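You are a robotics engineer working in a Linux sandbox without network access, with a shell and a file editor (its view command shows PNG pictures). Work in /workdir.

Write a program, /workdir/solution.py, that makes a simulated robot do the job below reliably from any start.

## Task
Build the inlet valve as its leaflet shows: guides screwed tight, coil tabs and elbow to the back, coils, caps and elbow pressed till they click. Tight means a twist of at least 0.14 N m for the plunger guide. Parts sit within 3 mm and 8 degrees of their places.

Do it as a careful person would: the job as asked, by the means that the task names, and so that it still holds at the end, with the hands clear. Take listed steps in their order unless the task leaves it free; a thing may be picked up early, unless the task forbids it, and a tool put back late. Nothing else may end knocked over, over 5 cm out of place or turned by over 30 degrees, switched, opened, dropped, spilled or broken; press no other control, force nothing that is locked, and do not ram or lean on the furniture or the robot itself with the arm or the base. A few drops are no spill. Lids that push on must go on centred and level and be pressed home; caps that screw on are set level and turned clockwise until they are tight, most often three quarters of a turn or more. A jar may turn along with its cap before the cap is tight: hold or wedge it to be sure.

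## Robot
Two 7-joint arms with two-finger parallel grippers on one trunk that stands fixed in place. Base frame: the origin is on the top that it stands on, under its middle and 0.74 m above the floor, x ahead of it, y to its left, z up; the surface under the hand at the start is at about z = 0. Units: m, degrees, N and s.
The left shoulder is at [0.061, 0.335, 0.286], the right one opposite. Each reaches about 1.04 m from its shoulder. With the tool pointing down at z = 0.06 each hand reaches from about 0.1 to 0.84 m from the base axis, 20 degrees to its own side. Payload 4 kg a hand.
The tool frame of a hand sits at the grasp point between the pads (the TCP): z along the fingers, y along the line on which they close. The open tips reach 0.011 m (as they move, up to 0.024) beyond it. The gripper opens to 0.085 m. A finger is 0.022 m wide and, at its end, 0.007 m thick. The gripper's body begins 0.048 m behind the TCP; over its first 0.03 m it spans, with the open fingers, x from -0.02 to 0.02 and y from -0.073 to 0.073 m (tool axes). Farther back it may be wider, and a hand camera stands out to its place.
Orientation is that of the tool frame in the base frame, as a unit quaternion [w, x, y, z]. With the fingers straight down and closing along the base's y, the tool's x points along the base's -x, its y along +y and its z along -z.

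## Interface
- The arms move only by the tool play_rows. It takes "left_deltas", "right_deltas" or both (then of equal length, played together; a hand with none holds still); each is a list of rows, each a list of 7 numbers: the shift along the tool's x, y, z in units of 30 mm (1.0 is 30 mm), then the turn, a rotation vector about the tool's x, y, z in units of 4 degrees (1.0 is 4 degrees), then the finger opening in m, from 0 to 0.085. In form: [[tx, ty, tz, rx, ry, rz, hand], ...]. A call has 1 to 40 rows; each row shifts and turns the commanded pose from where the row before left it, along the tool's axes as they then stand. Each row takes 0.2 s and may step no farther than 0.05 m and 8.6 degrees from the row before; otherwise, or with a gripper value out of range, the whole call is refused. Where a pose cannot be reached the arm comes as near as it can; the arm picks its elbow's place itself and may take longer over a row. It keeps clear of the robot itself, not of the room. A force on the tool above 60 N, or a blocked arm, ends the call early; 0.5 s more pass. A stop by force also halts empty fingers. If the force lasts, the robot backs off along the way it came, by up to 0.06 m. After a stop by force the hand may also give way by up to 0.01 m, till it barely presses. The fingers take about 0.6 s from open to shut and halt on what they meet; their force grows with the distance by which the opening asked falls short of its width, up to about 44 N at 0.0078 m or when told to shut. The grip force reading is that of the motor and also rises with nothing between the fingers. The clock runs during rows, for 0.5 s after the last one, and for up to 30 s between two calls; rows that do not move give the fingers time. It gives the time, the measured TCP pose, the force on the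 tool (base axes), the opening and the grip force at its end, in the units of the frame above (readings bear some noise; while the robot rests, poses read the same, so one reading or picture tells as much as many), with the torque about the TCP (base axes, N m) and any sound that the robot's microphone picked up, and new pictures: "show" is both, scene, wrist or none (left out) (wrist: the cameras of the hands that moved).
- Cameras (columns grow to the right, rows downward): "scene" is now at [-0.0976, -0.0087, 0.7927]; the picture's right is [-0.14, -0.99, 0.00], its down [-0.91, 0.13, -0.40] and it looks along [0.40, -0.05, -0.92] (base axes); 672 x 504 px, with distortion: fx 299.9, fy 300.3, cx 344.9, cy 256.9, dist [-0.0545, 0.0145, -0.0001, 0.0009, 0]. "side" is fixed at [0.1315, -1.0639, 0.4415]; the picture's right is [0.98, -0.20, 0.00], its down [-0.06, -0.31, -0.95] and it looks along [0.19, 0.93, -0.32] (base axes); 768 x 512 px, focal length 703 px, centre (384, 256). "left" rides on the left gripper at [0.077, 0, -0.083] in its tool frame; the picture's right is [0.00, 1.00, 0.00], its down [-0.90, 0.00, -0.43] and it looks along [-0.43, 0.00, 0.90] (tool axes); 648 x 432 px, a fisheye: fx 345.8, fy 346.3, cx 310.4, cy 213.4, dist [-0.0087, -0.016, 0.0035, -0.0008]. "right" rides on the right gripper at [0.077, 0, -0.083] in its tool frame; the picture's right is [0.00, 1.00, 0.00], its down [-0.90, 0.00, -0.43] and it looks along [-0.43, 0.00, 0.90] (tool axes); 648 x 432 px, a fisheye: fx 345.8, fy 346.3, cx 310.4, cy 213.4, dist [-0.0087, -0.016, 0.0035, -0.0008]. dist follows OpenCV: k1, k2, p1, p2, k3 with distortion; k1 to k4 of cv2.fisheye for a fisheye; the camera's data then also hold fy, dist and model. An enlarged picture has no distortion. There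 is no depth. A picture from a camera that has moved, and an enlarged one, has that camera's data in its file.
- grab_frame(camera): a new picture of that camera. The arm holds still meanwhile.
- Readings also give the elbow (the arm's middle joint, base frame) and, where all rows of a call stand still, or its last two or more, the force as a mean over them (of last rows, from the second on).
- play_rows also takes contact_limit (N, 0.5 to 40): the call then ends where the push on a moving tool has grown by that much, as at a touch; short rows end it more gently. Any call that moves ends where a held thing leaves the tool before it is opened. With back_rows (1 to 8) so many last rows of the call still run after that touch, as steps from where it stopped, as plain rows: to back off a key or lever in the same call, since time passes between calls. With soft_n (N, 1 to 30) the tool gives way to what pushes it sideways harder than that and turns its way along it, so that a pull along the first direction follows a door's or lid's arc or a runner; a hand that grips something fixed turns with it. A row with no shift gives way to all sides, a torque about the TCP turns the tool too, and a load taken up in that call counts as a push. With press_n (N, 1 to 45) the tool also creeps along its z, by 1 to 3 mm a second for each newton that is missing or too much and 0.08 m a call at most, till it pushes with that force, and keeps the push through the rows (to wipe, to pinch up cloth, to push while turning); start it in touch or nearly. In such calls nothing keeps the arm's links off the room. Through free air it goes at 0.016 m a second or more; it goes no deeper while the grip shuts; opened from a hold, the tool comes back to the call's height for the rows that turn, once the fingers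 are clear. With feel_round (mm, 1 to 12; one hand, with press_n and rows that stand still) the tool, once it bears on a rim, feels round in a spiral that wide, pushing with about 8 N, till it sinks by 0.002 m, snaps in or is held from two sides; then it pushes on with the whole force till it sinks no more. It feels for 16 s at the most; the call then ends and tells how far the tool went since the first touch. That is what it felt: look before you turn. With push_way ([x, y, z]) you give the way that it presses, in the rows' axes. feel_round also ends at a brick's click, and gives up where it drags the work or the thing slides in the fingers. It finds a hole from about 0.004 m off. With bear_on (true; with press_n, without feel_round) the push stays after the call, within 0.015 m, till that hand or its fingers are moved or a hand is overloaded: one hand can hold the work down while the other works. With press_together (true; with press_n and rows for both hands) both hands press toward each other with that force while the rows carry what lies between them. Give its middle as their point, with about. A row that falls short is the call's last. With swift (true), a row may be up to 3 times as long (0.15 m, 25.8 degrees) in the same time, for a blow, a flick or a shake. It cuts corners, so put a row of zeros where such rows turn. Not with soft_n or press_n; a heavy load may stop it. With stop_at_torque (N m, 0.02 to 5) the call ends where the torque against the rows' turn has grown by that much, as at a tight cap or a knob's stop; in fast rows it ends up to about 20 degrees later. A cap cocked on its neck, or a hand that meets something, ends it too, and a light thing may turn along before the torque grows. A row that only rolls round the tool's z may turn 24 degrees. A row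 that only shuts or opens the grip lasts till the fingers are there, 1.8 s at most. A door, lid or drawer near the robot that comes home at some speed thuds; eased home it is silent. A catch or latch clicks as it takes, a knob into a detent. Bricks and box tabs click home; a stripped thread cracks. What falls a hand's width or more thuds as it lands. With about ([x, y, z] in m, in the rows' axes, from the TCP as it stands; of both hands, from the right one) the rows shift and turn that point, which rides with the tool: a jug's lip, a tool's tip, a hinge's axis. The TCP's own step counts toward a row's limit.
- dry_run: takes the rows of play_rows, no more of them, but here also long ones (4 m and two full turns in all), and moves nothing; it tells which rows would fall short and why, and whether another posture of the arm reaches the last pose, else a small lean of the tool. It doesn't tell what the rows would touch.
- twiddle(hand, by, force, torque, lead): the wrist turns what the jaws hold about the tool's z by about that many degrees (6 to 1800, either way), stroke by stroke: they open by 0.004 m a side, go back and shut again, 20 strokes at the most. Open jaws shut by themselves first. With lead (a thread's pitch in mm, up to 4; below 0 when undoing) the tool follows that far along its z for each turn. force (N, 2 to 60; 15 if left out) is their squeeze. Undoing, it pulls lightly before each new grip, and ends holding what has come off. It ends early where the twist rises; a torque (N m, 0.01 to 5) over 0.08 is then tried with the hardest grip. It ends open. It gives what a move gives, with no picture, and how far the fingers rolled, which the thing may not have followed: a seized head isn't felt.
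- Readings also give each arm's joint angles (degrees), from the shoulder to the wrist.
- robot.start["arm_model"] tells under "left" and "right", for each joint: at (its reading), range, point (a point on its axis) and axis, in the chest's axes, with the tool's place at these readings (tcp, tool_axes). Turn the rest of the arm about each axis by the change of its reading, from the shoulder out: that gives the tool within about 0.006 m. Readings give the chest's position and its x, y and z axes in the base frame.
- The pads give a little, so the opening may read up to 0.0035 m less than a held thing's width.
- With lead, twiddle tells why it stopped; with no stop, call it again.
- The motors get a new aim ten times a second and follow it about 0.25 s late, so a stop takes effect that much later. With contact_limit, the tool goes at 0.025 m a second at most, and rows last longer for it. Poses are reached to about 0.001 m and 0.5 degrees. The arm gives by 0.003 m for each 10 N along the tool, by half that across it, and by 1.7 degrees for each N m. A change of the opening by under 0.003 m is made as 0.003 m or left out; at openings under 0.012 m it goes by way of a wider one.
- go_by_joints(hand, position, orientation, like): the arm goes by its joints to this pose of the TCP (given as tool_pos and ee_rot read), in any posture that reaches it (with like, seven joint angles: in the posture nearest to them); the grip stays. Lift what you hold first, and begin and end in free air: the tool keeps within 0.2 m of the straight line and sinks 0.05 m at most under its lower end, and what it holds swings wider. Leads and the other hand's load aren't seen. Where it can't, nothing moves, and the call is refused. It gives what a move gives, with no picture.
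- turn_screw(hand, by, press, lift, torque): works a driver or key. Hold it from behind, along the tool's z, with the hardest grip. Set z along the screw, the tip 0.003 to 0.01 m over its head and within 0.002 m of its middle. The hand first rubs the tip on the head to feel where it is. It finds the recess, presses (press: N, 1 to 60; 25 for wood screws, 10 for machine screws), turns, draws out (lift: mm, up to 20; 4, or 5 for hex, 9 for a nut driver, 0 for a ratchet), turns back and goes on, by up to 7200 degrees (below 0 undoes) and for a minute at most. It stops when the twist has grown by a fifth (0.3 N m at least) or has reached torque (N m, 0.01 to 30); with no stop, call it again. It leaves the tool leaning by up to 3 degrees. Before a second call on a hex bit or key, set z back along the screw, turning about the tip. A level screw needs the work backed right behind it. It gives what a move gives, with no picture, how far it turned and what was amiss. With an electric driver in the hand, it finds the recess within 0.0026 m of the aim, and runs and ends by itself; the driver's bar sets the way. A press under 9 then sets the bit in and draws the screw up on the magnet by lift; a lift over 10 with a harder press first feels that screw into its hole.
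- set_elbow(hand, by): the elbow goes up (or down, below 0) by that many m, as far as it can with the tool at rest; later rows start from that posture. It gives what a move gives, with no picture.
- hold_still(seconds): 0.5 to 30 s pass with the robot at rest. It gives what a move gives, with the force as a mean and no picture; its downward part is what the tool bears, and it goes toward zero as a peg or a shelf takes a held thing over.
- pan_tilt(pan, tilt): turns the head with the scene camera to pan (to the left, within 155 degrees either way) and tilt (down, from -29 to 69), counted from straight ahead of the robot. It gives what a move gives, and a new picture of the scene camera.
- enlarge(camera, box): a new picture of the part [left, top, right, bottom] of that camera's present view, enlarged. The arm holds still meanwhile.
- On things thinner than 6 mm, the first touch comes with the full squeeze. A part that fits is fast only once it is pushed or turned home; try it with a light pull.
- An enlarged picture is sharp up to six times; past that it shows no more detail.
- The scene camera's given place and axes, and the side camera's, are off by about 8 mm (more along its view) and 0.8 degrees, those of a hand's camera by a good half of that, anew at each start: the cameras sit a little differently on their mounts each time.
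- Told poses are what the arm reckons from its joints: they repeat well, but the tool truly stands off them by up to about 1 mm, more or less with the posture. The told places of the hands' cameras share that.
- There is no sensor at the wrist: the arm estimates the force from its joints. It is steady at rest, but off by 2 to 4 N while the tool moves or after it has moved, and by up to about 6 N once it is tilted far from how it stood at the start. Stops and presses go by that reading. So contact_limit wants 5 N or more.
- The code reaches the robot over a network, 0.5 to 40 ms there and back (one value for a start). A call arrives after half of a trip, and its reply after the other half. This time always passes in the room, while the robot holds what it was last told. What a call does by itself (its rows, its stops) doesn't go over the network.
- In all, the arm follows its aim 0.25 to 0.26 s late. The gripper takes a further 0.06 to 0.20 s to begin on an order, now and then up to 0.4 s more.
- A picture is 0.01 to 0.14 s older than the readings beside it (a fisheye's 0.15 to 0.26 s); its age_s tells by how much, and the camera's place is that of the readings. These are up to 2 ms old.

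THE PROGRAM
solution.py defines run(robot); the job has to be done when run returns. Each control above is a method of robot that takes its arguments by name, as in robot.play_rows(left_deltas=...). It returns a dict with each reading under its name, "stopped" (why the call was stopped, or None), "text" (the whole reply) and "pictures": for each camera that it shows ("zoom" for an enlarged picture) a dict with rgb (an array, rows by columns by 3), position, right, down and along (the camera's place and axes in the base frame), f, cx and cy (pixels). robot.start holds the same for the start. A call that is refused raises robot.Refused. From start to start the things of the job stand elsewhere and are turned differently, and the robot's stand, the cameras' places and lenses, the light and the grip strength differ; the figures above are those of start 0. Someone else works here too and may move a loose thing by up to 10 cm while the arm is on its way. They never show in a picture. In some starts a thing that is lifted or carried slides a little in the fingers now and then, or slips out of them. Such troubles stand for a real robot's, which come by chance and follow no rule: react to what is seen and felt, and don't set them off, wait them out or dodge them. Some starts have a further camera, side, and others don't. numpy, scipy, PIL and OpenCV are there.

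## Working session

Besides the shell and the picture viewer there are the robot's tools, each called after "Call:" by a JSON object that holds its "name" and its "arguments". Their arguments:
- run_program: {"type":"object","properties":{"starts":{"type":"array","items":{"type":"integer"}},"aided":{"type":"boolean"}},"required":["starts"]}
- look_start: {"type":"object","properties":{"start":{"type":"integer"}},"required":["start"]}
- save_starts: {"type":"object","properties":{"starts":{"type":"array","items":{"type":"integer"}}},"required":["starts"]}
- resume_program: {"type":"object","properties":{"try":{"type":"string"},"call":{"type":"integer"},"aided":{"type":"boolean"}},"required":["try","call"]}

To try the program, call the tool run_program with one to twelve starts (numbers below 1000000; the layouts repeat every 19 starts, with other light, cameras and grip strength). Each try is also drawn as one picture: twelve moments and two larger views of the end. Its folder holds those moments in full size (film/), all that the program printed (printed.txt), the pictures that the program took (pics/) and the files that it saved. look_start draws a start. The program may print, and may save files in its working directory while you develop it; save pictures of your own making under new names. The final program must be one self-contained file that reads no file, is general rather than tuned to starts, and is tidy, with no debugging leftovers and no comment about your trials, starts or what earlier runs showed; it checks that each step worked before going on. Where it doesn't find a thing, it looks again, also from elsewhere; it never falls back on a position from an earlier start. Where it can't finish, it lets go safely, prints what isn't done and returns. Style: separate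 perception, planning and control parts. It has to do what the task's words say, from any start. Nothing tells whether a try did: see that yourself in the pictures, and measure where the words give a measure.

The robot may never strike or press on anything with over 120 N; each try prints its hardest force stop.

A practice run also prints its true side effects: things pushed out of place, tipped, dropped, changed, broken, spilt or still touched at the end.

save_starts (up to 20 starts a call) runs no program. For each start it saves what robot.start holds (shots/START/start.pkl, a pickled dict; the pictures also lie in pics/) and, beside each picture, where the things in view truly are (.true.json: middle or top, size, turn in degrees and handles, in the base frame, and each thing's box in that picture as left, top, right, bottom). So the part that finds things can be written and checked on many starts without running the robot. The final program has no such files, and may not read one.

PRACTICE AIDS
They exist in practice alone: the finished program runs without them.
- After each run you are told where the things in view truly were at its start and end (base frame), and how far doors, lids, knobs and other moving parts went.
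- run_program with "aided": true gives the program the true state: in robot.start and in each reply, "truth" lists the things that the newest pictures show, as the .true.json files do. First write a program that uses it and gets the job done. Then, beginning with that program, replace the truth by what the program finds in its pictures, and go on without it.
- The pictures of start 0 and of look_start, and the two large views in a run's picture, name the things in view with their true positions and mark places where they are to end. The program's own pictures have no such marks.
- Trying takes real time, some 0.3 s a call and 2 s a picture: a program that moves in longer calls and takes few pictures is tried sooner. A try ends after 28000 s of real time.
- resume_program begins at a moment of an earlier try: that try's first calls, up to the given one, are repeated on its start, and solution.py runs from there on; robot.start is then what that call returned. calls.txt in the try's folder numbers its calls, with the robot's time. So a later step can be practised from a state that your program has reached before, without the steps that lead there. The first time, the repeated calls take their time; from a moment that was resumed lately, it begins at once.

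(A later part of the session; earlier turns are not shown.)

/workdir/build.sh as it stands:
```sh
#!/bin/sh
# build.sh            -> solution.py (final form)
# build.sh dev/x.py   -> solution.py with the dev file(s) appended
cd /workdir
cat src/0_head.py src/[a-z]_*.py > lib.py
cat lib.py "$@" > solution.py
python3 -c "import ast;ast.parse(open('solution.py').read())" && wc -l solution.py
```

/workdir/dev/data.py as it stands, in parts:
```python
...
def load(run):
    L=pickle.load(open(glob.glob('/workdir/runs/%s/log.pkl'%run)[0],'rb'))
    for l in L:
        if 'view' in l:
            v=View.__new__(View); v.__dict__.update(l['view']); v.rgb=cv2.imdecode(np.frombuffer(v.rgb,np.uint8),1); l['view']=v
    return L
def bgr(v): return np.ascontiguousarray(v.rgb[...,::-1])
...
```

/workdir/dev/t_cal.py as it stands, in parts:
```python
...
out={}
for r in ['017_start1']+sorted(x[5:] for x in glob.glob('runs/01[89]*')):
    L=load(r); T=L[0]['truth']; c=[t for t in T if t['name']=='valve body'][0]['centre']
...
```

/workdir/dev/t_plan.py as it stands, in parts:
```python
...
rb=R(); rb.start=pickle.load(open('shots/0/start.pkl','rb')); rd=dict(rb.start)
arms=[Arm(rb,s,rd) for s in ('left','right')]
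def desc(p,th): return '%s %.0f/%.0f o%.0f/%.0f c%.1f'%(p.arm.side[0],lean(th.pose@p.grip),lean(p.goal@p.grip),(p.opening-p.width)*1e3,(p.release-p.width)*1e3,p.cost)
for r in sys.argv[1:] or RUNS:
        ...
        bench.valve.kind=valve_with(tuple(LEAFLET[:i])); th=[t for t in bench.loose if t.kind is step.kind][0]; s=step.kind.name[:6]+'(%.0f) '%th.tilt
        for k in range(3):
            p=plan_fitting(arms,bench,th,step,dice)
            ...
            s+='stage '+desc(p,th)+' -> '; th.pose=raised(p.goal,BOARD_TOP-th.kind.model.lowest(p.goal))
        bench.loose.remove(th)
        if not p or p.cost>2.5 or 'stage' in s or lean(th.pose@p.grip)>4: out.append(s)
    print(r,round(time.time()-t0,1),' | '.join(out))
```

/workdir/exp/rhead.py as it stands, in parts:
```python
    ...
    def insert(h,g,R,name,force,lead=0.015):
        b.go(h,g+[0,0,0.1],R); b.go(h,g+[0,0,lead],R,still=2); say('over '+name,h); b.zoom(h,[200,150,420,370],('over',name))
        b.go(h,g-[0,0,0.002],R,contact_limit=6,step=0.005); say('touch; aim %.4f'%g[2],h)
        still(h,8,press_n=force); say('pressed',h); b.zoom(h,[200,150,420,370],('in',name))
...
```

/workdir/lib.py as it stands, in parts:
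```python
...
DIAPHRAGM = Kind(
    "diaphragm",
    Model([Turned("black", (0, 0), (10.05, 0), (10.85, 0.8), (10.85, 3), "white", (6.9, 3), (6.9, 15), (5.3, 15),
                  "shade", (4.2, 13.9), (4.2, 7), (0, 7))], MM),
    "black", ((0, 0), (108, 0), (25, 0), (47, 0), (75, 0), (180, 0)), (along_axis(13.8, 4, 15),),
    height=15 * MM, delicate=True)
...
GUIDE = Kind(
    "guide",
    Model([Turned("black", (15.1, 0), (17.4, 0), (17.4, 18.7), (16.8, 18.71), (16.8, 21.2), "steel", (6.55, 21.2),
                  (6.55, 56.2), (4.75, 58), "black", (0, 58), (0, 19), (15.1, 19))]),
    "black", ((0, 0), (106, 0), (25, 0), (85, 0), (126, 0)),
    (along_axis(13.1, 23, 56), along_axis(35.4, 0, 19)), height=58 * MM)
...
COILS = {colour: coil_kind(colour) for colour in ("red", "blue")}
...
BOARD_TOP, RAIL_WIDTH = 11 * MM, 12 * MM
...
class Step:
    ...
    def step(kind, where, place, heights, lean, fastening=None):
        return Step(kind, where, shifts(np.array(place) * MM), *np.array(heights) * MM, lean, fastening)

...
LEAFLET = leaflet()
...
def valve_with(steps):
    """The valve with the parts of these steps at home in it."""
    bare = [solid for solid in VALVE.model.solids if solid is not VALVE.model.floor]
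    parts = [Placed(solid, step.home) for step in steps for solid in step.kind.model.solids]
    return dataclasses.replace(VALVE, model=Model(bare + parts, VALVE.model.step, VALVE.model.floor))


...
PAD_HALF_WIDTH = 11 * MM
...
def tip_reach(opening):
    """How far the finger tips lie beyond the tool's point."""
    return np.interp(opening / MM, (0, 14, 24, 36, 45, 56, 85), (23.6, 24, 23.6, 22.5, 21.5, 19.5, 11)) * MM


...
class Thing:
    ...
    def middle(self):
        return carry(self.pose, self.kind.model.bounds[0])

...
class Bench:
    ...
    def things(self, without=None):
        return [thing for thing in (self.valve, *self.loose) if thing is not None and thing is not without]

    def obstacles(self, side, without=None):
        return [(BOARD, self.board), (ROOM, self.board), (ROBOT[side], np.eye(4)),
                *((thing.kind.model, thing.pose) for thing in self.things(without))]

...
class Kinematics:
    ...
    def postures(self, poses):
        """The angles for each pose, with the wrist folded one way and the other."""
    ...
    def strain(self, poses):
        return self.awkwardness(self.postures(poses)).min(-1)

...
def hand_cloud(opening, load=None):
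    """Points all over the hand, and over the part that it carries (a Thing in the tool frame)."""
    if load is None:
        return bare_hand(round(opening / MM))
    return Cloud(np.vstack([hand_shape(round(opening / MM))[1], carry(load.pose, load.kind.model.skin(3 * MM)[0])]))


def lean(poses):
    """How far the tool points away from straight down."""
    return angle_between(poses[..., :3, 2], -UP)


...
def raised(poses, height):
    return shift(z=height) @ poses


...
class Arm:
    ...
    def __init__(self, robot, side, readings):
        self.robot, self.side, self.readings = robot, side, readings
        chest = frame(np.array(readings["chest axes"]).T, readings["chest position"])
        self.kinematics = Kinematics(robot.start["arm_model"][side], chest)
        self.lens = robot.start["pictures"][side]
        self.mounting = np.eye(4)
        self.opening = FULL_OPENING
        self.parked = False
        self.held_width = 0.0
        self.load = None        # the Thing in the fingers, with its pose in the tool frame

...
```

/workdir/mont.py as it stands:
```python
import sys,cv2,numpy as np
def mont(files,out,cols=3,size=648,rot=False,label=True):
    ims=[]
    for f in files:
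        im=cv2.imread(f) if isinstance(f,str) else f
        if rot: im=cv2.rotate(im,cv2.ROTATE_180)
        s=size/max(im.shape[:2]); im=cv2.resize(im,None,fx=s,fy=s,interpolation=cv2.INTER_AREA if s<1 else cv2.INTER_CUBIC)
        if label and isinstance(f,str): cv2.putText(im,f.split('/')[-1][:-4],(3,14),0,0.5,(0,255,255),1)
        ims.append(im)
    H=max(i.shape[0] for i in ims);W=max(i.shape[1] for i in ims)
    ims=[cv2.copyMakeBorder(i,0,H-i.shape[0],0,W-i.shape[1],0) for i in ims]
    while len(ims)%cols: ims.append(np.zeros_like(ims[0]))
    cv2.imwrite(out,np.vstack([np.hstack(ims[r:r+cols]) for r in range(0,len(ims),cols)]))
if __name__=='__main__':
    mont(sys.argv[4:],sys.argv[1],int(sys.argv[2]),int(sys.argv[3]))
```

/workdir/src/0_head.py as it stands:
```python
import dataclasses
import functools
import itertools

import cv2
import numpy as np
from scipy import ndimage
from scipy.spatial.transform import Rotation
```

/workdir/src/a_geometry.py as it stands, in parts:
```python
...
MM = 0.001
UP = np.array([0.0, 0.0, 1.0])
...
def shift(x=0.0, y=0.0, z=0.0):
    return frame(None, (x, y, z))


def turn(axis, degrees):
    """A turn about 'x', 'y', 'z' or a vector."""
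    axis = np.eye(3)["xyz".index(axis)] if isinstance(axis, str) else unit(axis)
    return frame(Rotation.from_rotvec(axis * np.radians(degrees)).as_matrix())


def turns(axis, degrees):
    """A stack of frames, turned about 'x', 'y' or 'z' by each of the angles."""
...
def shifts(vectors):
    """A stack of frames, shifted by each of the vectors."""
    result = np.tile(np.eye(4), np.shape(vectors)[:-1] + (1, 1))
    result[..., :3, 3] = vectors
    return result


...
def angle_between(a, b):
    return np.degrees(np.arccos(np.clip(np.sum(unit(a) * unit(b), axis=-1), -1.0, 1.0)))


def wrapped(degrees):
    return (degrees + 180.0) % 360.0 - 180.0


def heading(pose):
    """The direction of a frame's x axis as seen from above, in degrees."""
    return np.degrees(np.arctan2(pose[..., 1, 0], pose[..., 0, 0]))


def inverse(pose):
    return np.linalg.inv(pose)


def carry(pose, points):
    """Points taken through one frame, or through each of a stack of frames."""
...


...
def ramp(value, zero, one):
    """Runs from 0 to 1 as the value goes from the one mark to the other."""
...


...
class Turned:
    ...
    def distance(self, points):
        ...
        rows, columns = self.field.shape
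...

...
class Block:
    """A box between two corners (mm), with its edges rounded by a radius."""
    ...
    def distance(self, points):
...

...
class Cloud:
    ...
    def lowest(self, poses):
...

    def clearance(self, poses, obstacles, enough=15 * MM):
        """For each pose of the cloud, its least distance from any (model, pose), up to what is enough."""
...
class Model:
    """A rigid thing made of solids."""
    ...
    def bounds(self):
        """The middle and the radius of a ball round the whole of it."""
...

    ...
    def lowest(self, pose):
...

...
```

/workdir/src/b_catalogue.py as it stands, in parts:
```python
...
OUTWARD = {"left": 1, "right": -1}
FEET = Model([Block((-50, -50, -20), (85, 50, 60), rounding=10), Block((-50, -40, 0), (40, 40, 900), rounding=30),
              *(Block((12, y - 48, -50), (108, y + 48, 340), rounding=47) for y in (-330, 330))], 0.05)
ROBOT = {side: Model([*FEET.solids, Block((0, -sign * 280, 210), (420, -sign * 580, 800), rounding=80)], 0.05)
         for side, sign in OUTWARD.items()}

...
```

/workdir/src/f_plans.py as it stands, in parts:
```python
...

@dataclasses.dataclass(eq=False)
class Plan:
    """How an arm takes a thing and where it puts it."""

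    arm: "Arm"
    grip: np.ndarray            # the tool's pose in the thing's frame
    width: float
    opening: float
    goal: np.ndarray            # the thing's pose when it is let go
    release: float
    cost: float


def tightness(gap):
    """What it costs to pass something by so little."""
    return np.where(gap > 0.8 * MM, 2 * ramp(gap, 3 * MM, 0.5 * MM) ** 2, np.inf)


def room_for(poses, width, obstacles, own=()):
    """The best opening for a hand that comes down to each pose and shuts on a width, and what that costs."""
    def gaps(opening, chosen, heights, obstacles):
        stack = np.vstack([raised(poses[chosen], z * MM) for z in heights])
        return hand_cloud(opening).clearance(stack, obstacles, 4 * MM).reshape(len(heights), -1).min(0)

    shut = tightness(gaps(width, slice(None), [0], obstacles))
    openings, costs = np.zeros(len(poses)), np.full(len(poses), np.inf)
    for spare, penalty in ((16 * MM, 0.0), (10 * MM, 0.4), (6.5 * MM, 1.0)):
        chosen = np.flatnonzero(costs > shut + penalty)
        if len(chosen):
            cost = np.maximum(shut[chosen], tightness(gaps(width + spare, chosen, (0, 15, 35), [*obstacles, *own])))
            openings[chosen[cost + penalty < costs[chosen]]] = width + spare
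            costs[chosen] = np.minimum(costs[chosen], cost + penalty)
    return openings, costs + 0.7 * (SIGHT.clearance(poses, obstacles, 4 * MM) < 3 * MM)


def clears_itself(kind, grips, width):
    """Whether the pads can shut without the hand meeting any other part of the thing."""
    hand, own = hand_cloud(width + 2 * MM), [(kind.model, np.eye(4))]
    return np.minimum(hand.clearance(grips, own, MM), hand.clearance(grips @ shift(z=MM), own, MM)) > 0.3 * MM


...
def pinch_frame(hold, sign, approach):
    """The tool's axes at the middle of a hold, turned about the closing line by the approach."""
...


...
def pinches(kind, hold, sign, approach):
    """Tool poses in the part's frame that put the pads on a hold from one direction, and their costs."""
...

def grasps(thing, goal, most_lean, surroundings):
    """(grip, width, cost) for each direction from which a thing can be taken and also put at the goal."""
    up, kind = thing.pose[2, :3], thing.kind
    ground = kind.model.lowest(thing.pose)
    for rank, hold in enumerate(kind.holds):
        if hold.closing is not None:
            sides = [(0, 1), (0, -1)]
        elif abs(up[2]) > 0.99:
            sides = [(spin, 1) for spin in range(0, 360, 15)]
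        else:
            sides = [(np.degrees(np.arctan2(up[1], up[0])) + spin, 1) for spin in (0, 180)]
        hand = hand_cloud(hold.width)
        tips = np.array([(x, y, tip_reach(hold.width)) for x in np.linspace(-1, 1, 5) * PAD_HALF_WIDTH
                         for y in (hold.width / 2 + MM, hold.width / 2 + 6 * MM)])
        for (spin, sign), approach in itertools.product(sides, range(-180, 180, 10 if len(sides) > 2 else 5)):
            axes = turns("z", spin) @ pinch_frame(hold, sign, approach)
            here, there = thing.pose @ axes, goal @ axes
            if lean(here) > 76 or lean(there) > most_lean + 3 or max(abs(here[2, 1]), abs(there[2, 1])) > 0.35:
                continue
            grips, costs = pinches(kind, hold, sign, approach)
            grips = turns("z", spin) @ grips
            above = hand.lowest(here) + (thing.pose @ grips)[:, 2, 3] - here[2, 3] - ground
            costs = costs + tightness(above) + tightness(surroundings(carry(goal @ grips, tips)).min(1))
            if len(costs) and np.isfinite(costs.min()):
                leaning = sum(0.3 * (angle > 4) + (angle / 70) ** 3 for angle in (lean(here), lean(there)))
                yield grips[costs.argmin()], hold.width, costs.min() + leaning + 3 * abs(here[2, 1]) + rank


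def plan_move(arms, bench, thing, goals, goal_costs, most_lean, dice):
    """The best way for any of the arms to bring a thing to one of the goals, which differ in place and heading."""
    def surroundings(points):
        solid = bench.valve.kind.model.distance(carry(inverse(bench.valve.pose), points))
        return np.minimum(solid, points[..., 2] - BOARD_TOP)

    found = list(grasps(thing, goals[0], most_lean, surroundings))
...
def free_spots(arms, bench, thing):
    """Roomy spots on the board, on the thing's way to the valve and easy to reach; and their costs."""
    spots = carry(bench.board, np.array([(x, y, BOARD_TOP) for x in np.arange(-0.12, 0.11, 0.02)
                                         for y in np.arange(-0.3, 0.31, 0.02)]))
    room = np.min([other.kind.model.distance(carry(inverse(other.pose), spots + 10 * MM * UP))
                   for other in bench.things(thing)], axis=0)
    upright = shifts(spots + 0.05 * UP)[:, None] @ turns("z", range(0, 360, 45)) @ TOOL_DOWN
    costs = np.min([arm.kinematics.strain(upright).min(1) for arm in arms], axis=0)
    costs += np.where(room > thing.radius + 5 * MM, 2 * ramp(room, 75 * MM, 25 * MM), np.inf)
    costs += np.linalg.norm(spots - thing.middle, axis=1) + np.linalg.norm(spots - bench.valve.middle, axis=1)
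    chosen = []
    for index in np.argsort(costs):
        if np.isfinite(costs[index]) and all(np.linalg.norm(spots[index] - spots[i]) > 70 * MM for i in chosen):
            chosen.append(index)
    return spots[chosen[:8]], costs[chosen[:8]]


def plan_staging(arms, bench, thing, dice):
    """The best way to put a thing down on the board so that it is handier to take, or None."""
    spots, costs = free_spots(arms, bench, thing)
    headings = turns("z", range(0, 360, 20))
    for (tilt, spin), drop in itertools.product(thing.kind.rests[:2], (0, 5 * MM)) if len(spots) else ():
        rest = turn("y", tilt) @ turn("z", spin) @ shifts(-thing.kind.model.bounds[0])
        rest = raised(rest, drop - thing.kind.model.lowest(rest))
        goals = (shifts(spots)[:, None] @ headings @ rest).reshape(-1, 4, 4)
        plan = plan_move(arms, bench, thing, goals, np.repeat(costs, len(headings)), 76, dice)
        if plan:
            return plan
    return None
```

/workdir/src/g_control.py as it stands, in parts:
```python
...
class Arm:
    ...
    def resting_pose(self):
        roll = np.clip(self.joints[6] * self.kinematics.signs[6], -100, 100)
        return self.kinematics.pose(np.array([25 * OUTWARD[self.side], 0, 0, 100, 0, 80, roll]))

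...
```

```bash
cd /workdir && python3 - <<'E'
def sub(path, old, new, count=1):
    s=open(path).read(); assert s.count(old)>=1, (path, old); open(path,'w').write(s.replace(old,new,count))
sub('src/f_plans.py','''            above = hand.lowest(here) + (thing.pose @ grips)[:, 2, 3] - here[2, 3] - ground
            costs = costs + tightness(above) + tightness(surroundings(carry(goal @ grips, tips)).min(1))
''','''            costs = costs + tightness(surroundings(carry(goal @ grips, tips)).min(1))
            for pose, tool, level in ((thing.pose, here, ground), (goal, there, BOARD_TOP)):
                costs += tightness(hand.lowest(tool) + (pose @ grips)[:, 2, 3] - tool[2, 3] - level)
''')
sub('src/f_plans.py','''        solid = bench.valve.kind.model.distance(carry(inverse(bench.valve.pose), points))
        return np.minimum(solid, points[..., 2] - BOARD_TOP)
''','''        return bench.valve.kind.model.distance(carry(inverse(bench.valve.pose), points))
''')
E
sh build.sh; python3 - <<'E'
import sys; sys.path.insert(0,'dev'); sys.argv=['x','019_start36']
exec(open('dev/t_plan.py').read())
bench.valve.kind=valve_with(tuple(LEAFLET[:7]))
th=Thing(COILS['red'],shift(0.3,0.2,0.011)); goal=bench.valve.pose@LEAFLET[7].home
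sur=lambda p: bench.valve.kind.model.distance(carry(inverse(bench.valve.pose), p))
for g,w,c in grasps(th,goal,0,sur): print((g[:3,3]*1e3).round(0),round(heading(g)),round(c,2),clears_itself(th.kind,g[None],w),room_for((goal@g)[None],w,bench.obstacles('left'))[1],arms[0].kinematics.strain(goal@g).round(1))
for k in (DIAPHRAGM,):
  th=Thing(k,shift(0.3,0.2,0.011)); bench.valve.kind=valve_with(tuple(LEAFLET[:1])); goal=bench.valve.pose@LEAFLET[1].home
  for g,w,c in list(grasps(th,goal,30,sur))[:7]: print((g[:3,3]*1e3).round(0),round(lean(g)),round(c,2),room_for((goal@g)[None],w,bench.obstacles('left'))[1])
E
```

```text
1517 solution.py
019_start36 8.9 elbow(90) r 65/25 o16/16 c3.4 | diaphr(0) r 0/0 o16/16 c2.5 | diaphr(0) r 10/10 o16/16 c4.0 | guide(94) stage l 49/45 o16/16 c5.7 -> r 0/0 o16/16 c0.1 | guide(108) stage r 38/70 o16/16 c2.7 -> l 0/0 o16/16 c0.1 | red co(43) stage l 3/40 o16/16 c0.9 -> r 0/0 o16/16 c1.5
[ 0.  0. 32.] 180 0.0 [ True] [0.] 0.0
[ 0.  0. 32.] -165 0.0 [ True] [0.] 0.0
[ 0.  0. 32.] -150 0.0 [ True] [0.] 0.0
[ 0.  0. 32.] -135 0.0 [False] [0.] 0.0
[ 0.  0. 32.] -120 0.0 [False] [0.] 0.0
[ 0.  0. 32.] -105 0.0 [False] [0.] 0.0
[ 0.  0. 32.] -90 0.0 [False] [0.] 0.0
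[ 0.  0. 32.] -75 0.0 [False] [0.] 0.0
[ 0.  0. 32.] -60 0.0 [False] [0.] 0.0
[ 0.  0. 32.] -45 0.0 [False] [0.] 0.0
[ 0.  0. 32.] -30 0.0 [ True] [0.] 0.0
[ 0.  0. 32.] -15 0.0 [ True] [0.] 0.0
[ 0.  0. 32.] 0 0.0 [ True] [0.] 0.0
[ 0.  0. 32.] 15 0.0 [ True] [0.] 0.0
[ 0.  0. 32.] 30 0.0 [ True] [0.] 0.0
[ 0.  0. 32.] 45 0.0 [False] [0.] 0.0
[ 0.  0. 32.] 60 0.0 [False] [0.] 0.0
[ 0.  0. 32.] 75 0.0 [False] [0.] 0.0
[ 0.  0. 32.] 90 0.0 [False] [0.] 0.5
[ 0.  0. 32.] 105 0.0 [False] [0.] 1.6
[ 0.  0. 32.] 120 0.0 [False] [0.] inf
[ 0.  0. 32.] 135 0.0 [False] [0.] 1.8
[ 0.  0. 32.] 150 0.0 [ True] [0.] 0.6
[ 0.  0. 32.] 165 0.0 [ True] [0.] 0.1
[-5.  0. 34.] 30 4.24 [0.1096]
[-0.  0. 34.] 20 3.89 [0.3538]
[-2.  0. 33.] 10 3.62 [0.143]
[ 0.  0. 31.] 0 2.11 [0.3872]
[ 2.  0. 33.] 10 3.62 [0.143]
[ 0.  0. 34.] 20 3.89 [0.3538]
[ 5.  0. 34.] 30 4.24 [0.1096]
```

```bash
cd /workdir && python3 - <<'E'
import sys; sys.path.insert(0,'dev'); sys.argv=['x','017_start1']
src=open('dev/t_plan.py').read().replace("        bench.loose.remove(th)","        if i==7: break\n        bench.loose.remove(th)")
exec(src)
print(th.pose); goal=bench.valve.pose@LEAFLET[7].home
sur=lambda p: bench.valve.kind.model.distance(carry(inverse(bench.valve.pose), p))
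for g,w,c in list(grasps(th,goal,0,sur))[::4]:
  for a in arms: print((g[:3,3]*1e3).round(0),round(heading(g)),round(c,2),clears_itself(th.kind,g[None],w),room_for((th.pose@g)[None],w,bench.obstacles(a.side,th))[1],a.kinematics.strain(th.pose@g).round(1),a.kinematics.postures(th.pose@g)[0].round(0))
print(arms[0].kinematics.hand, arms[0].kinematics.upper, arms[0].kinematics.fore, rb.start['arm_model']['left']['range'])
E
```

```text
017_start1 13.7 elbow(90) r 65/25 o16/16 c3.3 | diaphr(0) l 40/40 o16/16 c4.1 | diaphr(0) l 0/0 o16/16 c2.5 | plunge(87) stage l 22/65 o16/16 c6.0 -> r 10/10 o16/16 c1.0 | guide(100) stage r 45/55 o16/16 c3.6 -> l 0/0 o16/16 c0.1 | guide(107) stage r 67/40 o16/16 c3.5 -> l 0/0 o16/16 c0.1
[[-1.    -0.     0.     0.228]
 [ 0.    -1.     0.    -0.25 ]
 [ 0.     0.     1.     0.011]
 [ 0.     0.     0.     1.   ]]
[ 0.  0. 32.] 180 0.0 [ True] [inf] 0.0 [-74.  55.  -0.  69.  -0.  56. -74.]
[ 0.  0. 32.] 180 0.0 [ True] [0.] inf [ 25.  25.   0. 154.  -0.   1.  25.]
[ 0.  0. 32.] -120 0.0 [False] [inf] 0.0 [ -74.   55.   -0.   69.   -0.   56. -134.]
[ 0.  0. 32.] -120 0.0 [False] [0.] inf [ 25.  25.   0. 154.   0.   1. -35.]
[ 0.  0. 32.] -60 0.0 [False] [inf] 1.8 [-74.  55.  -0.  69.  -0.  56. 166.]
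[ 0.  0. 32.] -60 0.0 [False] [0.] inf [ 25.  25.   0. 154.   0.   1. -95.]
[ 0.  0. 32.] 0 0.0 [ True] [inf] 0.0 [-74.  55.  -0.  69.   0.  56. 106.]
[ 0.  0. 32.] 0 0.0 [ True] [0.] inf [  25.   25.    0.  154.    0.    1. -155.]
[ 0.  0. 32.] 60 0.0 [False] [inf] 0.0 [-74.  55.  -0.  69.   0.  56.  46.]
[ 0.  0. 32.] 60 0.0 [False] [0.] inf [ 25.  25.   0. 154.  -0.   1. 145.]
[ 0.  0. 32.] 120 0.0 [False] [inf] 0.0 [-74.  55.  -0.  69.   0.  56. -14.]
[ 0.  0. 32.] 120 0.0 [False] [0.] inf [ 25.  25.   0. 154.  -0.   1.  85.]
[[-1.      0.0005 -0.      0.0001]
 [-0.0005 -1.     -0.     -0.0002]
 [-0.     -0.      1.      0.3095]
 [ 0.      0.      0.      1.    ]] 0.4207439046195874 0.31440711879491734 [[-175.0, 175.0], [-126.0, 126.0], [-175.0, 175.0], [2.0, 145.0], [-175.0, 175.0], [-117.0, 117.0], [-175.0, 175.0]]
```

```bash
cd /workdir && python3 - <<'E'
def sub(path, old, new, count=1):
    s=open(path).read(); assert s.count(old)>=1, (path, old); open(path,'w').write(s.replace(old,new,count))
sub('src/b_catalogue.py','''ROBOT = {side: Model([*FEET.solids, Block((0, -sign * 280, 210), (420, -sign * 580, 800), rounding=80)], 0.05)
         for side, sign in OUTWARD.items()}''','''ROBOT = {side: Model([*FEET.solids, Block((5, -sign * 275, 200), (120, -sign * 395, 780), rounding=55),
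                      Block((240, -sign * 360, 445), (460, -sign * 580, 900), rounding=70)], 0.05)
         for side, sign in OUTWARD.items()}''')
sub('src/g_control.py','[25 * OUTWARD[self.side], 0, 0, 100, 0, 80, roll]','[25 * OUTWARD[self.side], 0, 0, 75, 0, 100, roll]')
sub('src/f_plans.py','''    costs = np.min([arm.kinematics.strain(upright).min(1) for arm in arms], axis=0)
''','''    costs = np.min([np.median(arm.kinematics.strain(upright), axis=1) for arm in arms], axis=0)
''')
E
sh build.sh; python3 - <<'E'
import sys; sys.path.insert(0,'dev'); sys.argv=['x','019_start26']
src=open('dev/t_plan.py').read().replace("        bench.loose.remove(th)","        if i==0: break\n        bench.loose.remove(th)")
exec(src)
print(th.pose); goal=bench.valve.pose@LEAFLET[0].home
sur=lambda p: bench.valve.kind.model.distance(carry(inverse(bench.valve.pose), p))
for g,w,c in list(grasps(th,goal,65,sur)):
  print((g[:3,3]*1e3).round(0),round(heading(goal@g)),round(lean(goal@g)),round(c,2),room_for((goal@g)[None],w,bench.obstacles('left',th))[1].round(1),[a.kinematics.strain(goal@g).round(1) for a in arms],[a.kinematics.strain(th.pose@g).round(1) for a in arms])
E
```

```text
1518 solution.py
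019_start26 3.3 
[[ 0.      0.      1.      0.404 ]
 [-1.      0.      0.     -0.0884]
 [-0.     -1.      0.      0.02  ]
 [ 0.      0.      0.      1.    ]]
[ 12. -17.  36.] 90 40 2.62 [0.8] [np.float64(1.5), np.float64(0.9)] [np.float64(inf), np.float64(0.2)]
[ 12. -17.  33.] 90 45 2.44 [1.3] [np.float64(2.9), np.float64(1.0)] [np.float64(inf), np.float64(0.0)]
[ 12. -18.  32.] 90 50 2.45 [inf] [np.float64(inf), np.float64(1.0)] [np.float64(1.8), np.float64(0.0)]
[ 12. -18.  30.] 90 55 2.49 [inf] [np.float64(inf), np.float64(0.9)] [np.float64(0.4), np.float64(0.0)]
[ 12. -19.  29.] 90 60 2.59 [inf] [np.float64(inf), np.float64(0.6)] [np.float64(0.1), np.float64(0.0)]
[ 12. -18.  29.] 90 65 2.66 [inf] [np.float64(inf), np.float64(0.4)] [np.float64(0.0), np.float64(0.0)]
[ 12. -18.  33.] -90 65 3.26 [inf] [np.float64(inf), np.float64(0.4)] [np.float64(0.3), np.float64(1.4)]
[ 12. -18.  35.] -90 60 3.31 [inf] [np.float64(inf), np.float64(0.7)] [np.float64(0.5), np.float64(1.5)]
[ 12. -20.  32.] -90 55 3.28 [inf] [np.float64(inf), np.float64(0.9)] [np.float64(0.8), np.float64(1.5)]
[ 12. -18.  33.] -90 50 3.13 [inf] [np.float64(inf), np.float64(1.1)] [np.float64(2.1), np.float64(1.5)]
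[ 12. -18.  34.] -90 45 2.6 [1.] [np.float64(1.9), np.float64(1.1)] [np.float64(inf), np.float64(1.5)]
[ 12. -16.  35.] -90 40 2.49 [0.8] [np.float64(0.4), np.float64(1.0)] [np.float64(inf), np.float64(1.7)]
[ 12. -15.  36.] -90 35 2.54 [0.3] [np.float64(0.0), np.float64(0.7)] [np.float64(inf), np.float64(2.6)]
[ 12. -14.  38.] -90 30 2.62 [0.] [np.float64(0.0), np.float64(0.4)] [np.float64(inf), np.float64(inf)]
[ 12. -13.  38.] -90 25 2.69 [0.] [np.float64(0.0), np.float64(0.1)] [np.float64(inf), np.float64(inf)]
[ 12. -17.  38.] -90 20 5.41 [inf] [np.float64(0.0), np.float64(0.0)] [np.float64(inf), np.float64(inf)]
```

```bash
cd /workdir && python3 - <<'E'
def sub(path, old, new, count=1):
    s=open(path).read(); assert s.count(old)>=1, (path, old); open(path,'w').write(s.replace(old,new,count))
sub('src/f_plans.py','''        plan = plan_move(arms, bench, thing, goals, np.repeat(costs, len(headings)), 76, dice)
''','''        askew = 0.0 if thing.kind.round else angle_between(goals[:, :3, 0], bench.valve.pose[:3, 0]) / 30
        plan = plan_move(arms, bench, thing, goals, np.repeat(costs, len(headings)) + askew, 76, dice)
''')
sub('dev/t_plan.py',"p.cost>2.5 or","p.cost>3.2 or")
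sub('dev/t_plan.py',"return '%s %.0f/%.0f o%.0f/%.0f c%.1f'%(p.arm.side[0],lean(th.pose@p.grip),lean(p.goal@p.grip),(p.opening-p.width)*1e3,(p.release-p.width)*1e3,p.cost)","return '%s%.0f/%.0f%s c%.1f'%(p.arm.side[0],lean(th.pose@p.grip),lean(p.goal@p.grip),'' if p.opening-p.width>.012 else ' o%.0f'%((p.opening-p.width)*1e3),p.cost)")
sub('dev/t_plan.py',"if not p or p.cost>3.2 or 'stage' in s or lean(th.pose@p.grip)>4: out.append(s)","if not p or p.cost>3.2 or s.count('stage')>(th.kind is GUIDE) or lean(th.pose@p.grip)>4 or any(float(x.split()[0])>4 for x in s.split(' c')[1:] if x[0].isdigit()): out.append(s)")
E
sh build.sh; python3 dev/t_plan.py
```

```text
1519 solution.py
017_start1 13.3 elbow(90) r65/25 c3.3 | plunge(87) stage l22/65 c6.0 -> l0/0 c0.3 | red co(0) stage l10/10 c1.4 -> l0/0 c0.0 | blue c(0) stage l20/20 c1.0 -> l0/0 c0.0
018_start10 12.2 elbow(88) r28/60 c4.5 | diaphr(108) stage r7/7 c3.0 -> stage r68/40 c6.8 -> r0/0 c2.5 | plunge(0) l10/10 c1.0 | guide(106) stage r1/1 c0.4 -> stage r31/75 c2.5 -> l0/0 c0.1 | red ca(91) stage r19/20 c1.1 -> stage r0/0 c0.4 -> stage r0/0 c0.4 -> 
018_start15 10.0 elbow(90) stage l4/0 c1.6 -> l60/30 c3.1 | diaphr(0) r10/10 c4.0 | guide(106) stage r1/1 c0.5 -> stage r31/75 c9.9 -> r0/0 c0.1 | guide(90) stage r25/65 c6.4 -> r0/0 c0.1 | red co(96) FAIL [ 0.144 -0.308  0.016]
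018_start6 10.1 elbow(92) r62/30 c3.2 | guide(106) stage r1/2 c1.6 -> stage l1/1 c0.2 -> stage l1/1 c0.2 ->  | guide(90) stage l25/65 c4.7 -> l0/0 c0.1 | red co(0) stage l20/20 o6 c2.7 -> l0/0 c0.0
018_start9 8.0 elbow(89) r49/40 c4.1 | diaphr(109) stage r6/7 c3.0 -> stage r3/3 c2.2 -> stage r3/3 c2.2 ->  | plunge(88) stage l23/65 c6.7 -> l0/0 c0.3 | guide(102) FAIL [0.166 0.31  0.015] | guide(124) stage l1/19 o10 c2.3 -> stage l36/70 c2.5 -> l0/0 c0.1 | red ca(91) stage r36/55 c1.8 -> r0/0 c0.0
019_start19 10.0 elbow(89) r24/65 c6.0 | plunge(0) r50/50 c2.9 | guide(106) stage r1/2 c0.4 -> stage r1/1 c0.3 -> stage r1/1 c0.3 ->  | red co(0) stage r30/30 c1.8 -> l0/0 c0.0
019_start23 7.6 elbow(93) l63/30 c3.6 | diaphr(47) r47/0 c3.2 | diaphr(0) l0/0 c3.5 | guide(107) stage r3/4 c0.8 -> stage r1/1 c0.3 -> stage r1/1 c0.3 -> 
019_start26 12.9 elbow(90) stage l2/0 c1.5 -> l55/35 c3.0 | guide(104) stage r1/3 c0.7 -> stage r1/1 c0.3 -> stage r1/1 c0.3 ->  | red co(0) stage r50/50 o6 c6.5 -> r0/0 c0.0 | blue c(0) stage l20/20 c1.0 -> l0/0 c0.0
019_start30 8.5 elbow(89) r29/60 c4.5 | diaphr(0) r40/40 c4.1 | guide(105) stage r0/1 c0.5 -> stage r36/70 c2.2 -> l0/0 c0.1 | red ca(88) FAIL [0.152 0.384 0.017]
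019_start32 8.9 elbow(90) stage r2/0 c1.6 -> l60/30 c2.7 | guide(92) stage r7/21 c1.1 -> stage l36/70 c2.5 -> l0/0 c0.1 | guide(90) stage l0/16 c0.8 -> stage r36/70 c2.4 -> l0/0 c0.1
019_start35 7.8 elbow(89) l30/60 c6.2 | guide(101) stage l4/1 c0.4 -> stage l31/75 c9.4 -> l0/0 c0.1
019_start36 8.2 elbow(90) r65/25 c3.4 | diaphr(0) r10/10 c4.0 | guide(94) stage r19/75 c5.0 -> r0/0 c0.1 | red co(43) stage l3/40 c1.4 -> l0/0 c0.0
```

```bash
cd /workdir && python3 - <<'E'
s=open('src/f_plans.py').read()
a=s.index('def grasps(')
s=s[:a]+'''@dataclasses.dataclass(eq=False)
class Destination:
    """Poses, alike but for place and heading, at which a thing may be let go; and what each costs."""

    goals: np.ndarray
    costs: np.ndarray
    most_lean: float
    final: bool


def grasps(bench, kind, pose, destination):
    """Grips, widths and costs, one for each direction from which a thing can be taken and also put down."""
    goal, valve, found = destination.goals[0], bench.valve, []
    uphill = np.degrees(np.arctan2(pose[2, 1], pose[2, 0]))
    for rank, hold in enumerate(kind.holds):
        if hold.closing is not None:
            sides = [(0, 1), (0, -1)]
        elif abs(pose[2, 2]) > 0.99:
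            sides = [(spin, 1) for spin in range(0, 360, 15)]
        else:
            sides = [(uphill + flip + roll, 1) for flip in (0, 180) for roll in (-28, -14, 0, 14, 28)]
        hand = hand_cloud(hold.width + 6 * MM)
        tips = np.array([(x, y, tip_reach(hold.width)) for x in np.linspace(-1, 1, 5) * PAD_HALF_WIDTH
                         for y in (hold.width / 2 + MM, hold.width / 2 + 6 * MM)])
        for (spin, sign), approach in itertools.product(sides, range(-180, 180, 10 if len(sides) > 12 else 5)):
            axes = turns("z", spin) @ pinch_frame(hold, sign, approach)
            here, there = pose @ axes, goal @ axes
            slope = max(abs(here[2, 1]), abs(there[2, 1]))
            if slope > 0.5 or here[2, 2] > -0.24 or there[2, 2] > -np.cos(np.radians(destination.most_lean + 3)):
                continue
            grips, costs = pinches(kind, hold, sign, approach)
            grips = turns("z", spin) @ grips
            for owner, tool, level in ((pose, here, kind.model.lowest(pose)), (goal, there, BOARD_TOP)):
                costs = costs + tightness(hand.lowest(tool) + (owner @ grips)[:, 2, 3] - tool[2, 3] - level)
            grips, costs = grips[np.argsort(costs)[:120]], np.sort(costs)[:120]
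            if destination.final and len(costs):
                costs += tightness(valve.kind.model.distance(carry(inverse(valve.pose) @ goal @ grips, tips)).min(1))
            if len(costs) and np.isfinite(costs.min()):
                grip = grips[costs.argmin()]
                leaning = sum(0.3 * (angle > 4) + (angle / 70) ** 3 for angle in (lean(here), lean(there)))
                if kind.round or clears_itself(kind, grip[None], hold.width)[0]:
                    found.append((grip, hold.width, costs.min() + leaning + 3 * slope + rank))
    return [np.array(column) for column in zip(*found)] or [np.zeros((0, 4, 4)), np.zeros(0), np.zeros(0)]


def outlook(arms, bench, thing, poses, destination):
    """Roughly what it will cost to bring a thing from each of these poses on to a destination."""
    grips, widths, costs = grasps(bench, thing.kind, poses[0], destination)
    grips, widths, costs = (column[np.argsort(costs)[:24]] for column in (grips, widths, costs))
    best = np.full(len(poses), np.inf)
    for arm in arms if len(costs) else ():
        onward = (arm.kinematics.strain(destination.goals[::5] @ grips[:, None]) + destination.costs[::5]).min(1)
        total = costs + onward + arm.kinematics.strain(poses[:, None] @ grips)
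        hand, obstacles = hand_cloud(widths[0] + 16 * MM), bench.obstacles(arm.side, thing)
        for choice in np.argsort(total, axis=1).T[:3]:
            cost = total[np.arange(len(poses)), choice]
            better = np.flatnonzero(cost < best)
            free = hand.clearance(raised(poses[better] @ grips[choice[better]], 6 * MM), obstacles, 6 * MM) > 5 * MM
            best[better[free]] = cost[better[free]]
    return best


def plan_move(arm, bench, thing, choices, destination, dice, ceiling):
    """The best way for one arm to bring a thing to a destination for less than the ceiling, or None."""
    grips, widths, costs = choices
    picks, places = thing.pose @ grips, destination.goals @ grips[:, None]
    swing = np.abs(wrapped(heading(places @ turn("z", 90)) - heading(picks @ turn("z", 90))[:, None]))
    total = ((costs + dice(len(costs)) + arm.kinematics.strain(picks))[:, None] + arm.kinematics.strain(places)
             + destination.costs + dice(len(destination.costs)) + swing / 400 + 0.5 * arm.parked)
    obstacles, own = bench.obstacles(arm.side, thing), [(thing.kind.model, thing.pose)]
    openings, releases = np.full(len(picks), -1.0), np.full(total.shape, -1.0)
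    for _ in range(40):
        rows, columns = np.unravel_index(np.argsort(total, axis=None)[:32], total.shape)
        if releases[rows[0], columns[0]] >= 0 or total[rows[0], columns[0]] >= ceiling:
            break
        for width in set(widths[rows]):
            fresh = np.unique(rows[(openings[rows] < 0) & (widths[rows] == width)])
            if len(fresh):
                openings[fresh], extra = room_for(picks[fresh], width, obstacles, own)
                total[fresh] += extra[:, None]
            fresh = (releases[rows, columns] < 0) & (widths[rows] == width) & (total[rows, columns] < ceiling)
            if fresh.any():
                pairs = rows[fresh], columns[fresh]
                releases[pairs], extra = room_for(places[pairs], width, obstacles)
                total[pairs] += extra
    total[releases < 0] = np.inf
    row, column = np.unravel_index(total.argmin(), total.shape)
    if total[row, column] >= ceiling:
        return None
    return Plan(arm, grips[row], widths[row], openings[row], destination.goals[column], releases[row, column],
                destination.final, total[row, column])


def free_spots(bench, thing):
    """Roomy spots on the board, spread out, best near the thing's way to the valve; and their costs."""
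    spots = carry(bench.board, np.array([(x, y, BOARD_TOP) for x in np.arange(-0.12, 0.11, 0.02)
                                         for y in np.arange(-0.3, 0.31, 0.02)]))
    room = np.min([other.kind.model.distance(carry(inverse(other.pose), spots + 10 * MM * UP))
                   for other in bench.things(thing)], axis=0)
    costs = np.where(room > thing.radius + 5 * MM, 2 * ramp(room, 75 * MM, 25 * MM), np.inf)
    costs += np.linalg.norm(spots - thing.middle, axis=1) + np.linalg.norm(spots - bench.valve.middle, axis=1)
    chosen = []
    for index in np.argsort(costs):
        if all(np.linalg.norm(spots[index] - spots[i]) > 70 * MM for i in chosen):
            chosen.append(index)
    return spots[chosen[:10]], costs[chosen[:10]] - costs.min()


def plan_next(arms, bench, thing, step, dice, reluctance):
    """The best next move for a thing: into the valve, or onto the board in a handier pose; or None.

    dice(count) gives small random costs, and reluctance is what a further move is taken to cost.
    """
    kind, best = thing.kind, None
    goals = bench.valve.pose @ step.home @ turns("z", range(0, 360, 15) if kind.round else [0])
    destinations = [Destination(goals, np.zeros(len(goals)), step.lean, True)]
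    for rest in (None, *kind.rests[:2]):
        if best and best.cost < reluctance * len(destinations) + 1.5:
            break
        if rest:
            spots, costs = free_spots(bench, thing)
            pose = turn("y", rest[0]) @ turn("z", rest[1]) @ shifts(-kind.model.bounds[0])
            if kind.round:
                pose = pose @ turn("z", 180 - np.degrees(np.arctan2(thing.pose[2, 1], thing.pose[2, 0])))
            pose = turns("z", range(0, 360, 20)) @ raised(pose, -kind.model.lowest(pose))
            goals = (shifts(spots)[:, None] @ pose).reshape(-1, 4, 4)
            onward = np.min([outlook(arms, bench, thing, goals, later) for later in destinations], axis=0)
            destinations.append(Destination(goals, np.repeat(costs, len(pose)) + reluctance + onward, 73, False))
        choices = grasps(bench, kind, thing.pose, destinations[-1])
        for arm in sorted(arms, key=lambda arm: arm.parked) if len(choices[0]) else ():
            best = plan_move(arm, bench, thing, choices, destinations[-1], dice, best.cost if best else np.inf) or best
    return best
'''
s=s.replace('''    release: float
    cost''','''    release: float
    final: bool                 # whether the goal is in the valve
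    cost''')
open('src/f_plans.py','w').write(s)
s=open('dev/t_plan.py').read()
a=s.index('        for k in range(3):'); b=s.index('        bench.loose.remove')
s=s[:a]+'''        for k in range(4):
            p=plan_next(arms,bench,th,step,dice,2+k)
            if not p: s+='FAIL %s'%th.middle.round(3); break
            if p.final: s+=desc(p,th); break
            s+='stage '+desc(p,th)+' -> '; th.pose=p.goal
'''+s[b:]
s=s.replace("float(x.split()[0])>4 ","float(x.split()[0])>6.5 ")
open('dev/t_plan.py','w').write(s)
E
sh build.sh; python3 dev/t_plan.py
```

```text
1545 solution.py
017_start1 9.7 elbow(90) r61/30 c3.3 | plunge(87) stage l22/65 c8.1 -> l0/0 c0.3 | red co(0) stage l10/10 c2.7 -> l0/0 c0.5 | blue c(0) stage l20/20 c2.7 -> l0/0 c0.0
018_start10 10.4 elbow(88) r28/60 c4.3 | diaphr(108) stage r7/7 c17.5 -> stage l13/13 c18.7 -> stage l13/13 c20.7 -> stage l13/13 c22.7 ->  | plunge(0) l10/10 c1.0 | guide(106) stage l4/4 c6.5 -> stage r36/70 c5.3 -> l0/0 c0.1 | red ca(91) stage r19/20 c6.2 -> stage r35/55 c4.3 -> r0/0 c0.0
018_start15 9.7 elbow(90) stage l4/0 c5.7 -> l60/30 c2.8 | diaphr(0) r10/10 c4.0 | guide(106) stage r1/1 c6.1 -> stage r36/70 c5.0 -> l0/0 c0.1 | guide(90) stage r30/60 o6 c8.0 -> r0/0 c0.1 | red co(96) stage r35/32 c14.9 -> stage l34/70 o10 c9.6 -> r0/0 c0.2
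018_start6 6.7 elbow(92) r62/30 c3.3 | guide(106) stage r1/1 c7.2 -> stage r36/70 c5.3 -> l0/0 c0.1 | guide(90) stage l10/26 c7.1 -> stage l36/70 c5.1 -> l0/0 c0.1 | red co(0) stage l20/20 o6 c4.2 -> l0/0 c0.2
018_start9 9.8 elbow(89) r44/45 c4.1 | diaphr(109) stage r6/7 c17.6 -> stage l13/13 c18.8 -> stage l13/13 c20.8 -> stage l13/13 c22.8 ->  | plunge(88) stage l23/65 c8.9 -> l0/0 c0.3 | guide(102) stage r63/40 c7.1 -> r0/0 c0.1 | guide(124) stage l1/19 o10 c7.9 -> stage l36/70 c5.3 -> l0/0 c0.1 | red ca(91) stage r36/55 c3.4 -> r0/0 c0.0
019_start19 7.7 elbow(89) stage l1/0 c5.2 -> l55/35 c3.5 | plunge(0) r50/50 c2.9 | guide(106) stage r1/1 c6.1 -> stage r36/70 c5.3 -> l0/0 c0.1 | red co(0) stage r30/30 c2.8 -> l0/0 c0.4
019_start23 5.4 elbow(93) l63/30 c3.5 | diaphr(47) r47/0 c3.2 | diaphr(0) l0/0 c3.5 | guide(107) stage r3/4 c6.5 -> stage r36/70 c5.1 -> r0/0 c0.1
019_start26 6.8 elbow(90) stage l2/0 c5.4 -> l55/35 c3.3 | guide(104) stage r1/1 c6.4 -> stage r36/70 c5.1 -> r0/0 c0.1 | red co(0) stage r50/50 o6 c7.6 -> l0/0 c0.2 | blue c(0) stage r20/20 c2.7 -> l0/0 c0.0
019_start30 6.6 elbow(89) r29/60 c4.3 | diaphr(0) r40/40 c4.1 | guide(105) stage r0/1 c6.1 -> stage r36/70 c5.0 -> l0/0 c0.1 | red ca(88) stage r16/15 c6.8 -> stage r35/55 c4.4 -> r0/0 c0.0
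019_start32 5.6 elbow(90) stage r2/0 c5.4 -> l60/30 c2.8
019_start35 5.1 elbow(89) stage l2/0 c5.3 -> l60/30 c2.8
019_start36 5.6 elbow(90) r65/25 c3.5 | diaphr(0) r10/10 c4.0 | red co(43) l43/0 c2.1
```

```bash
cd /workdir && python3 - <<'E'
import sys; sys.path.insert(0,'dev')
from data import *
ims=[]
for r in ('017_start1','018_start9'):
    for l in load(r):
        if l['tag'][0]=='part' and 'steel' in l['tag'][1] and l['tag'][2][2]<0.01: ims.append(bgr(l['view'])[124:524,124:524])
mont(ims,'pics/a.png',4,400)
E
```

```text
(no output)
```

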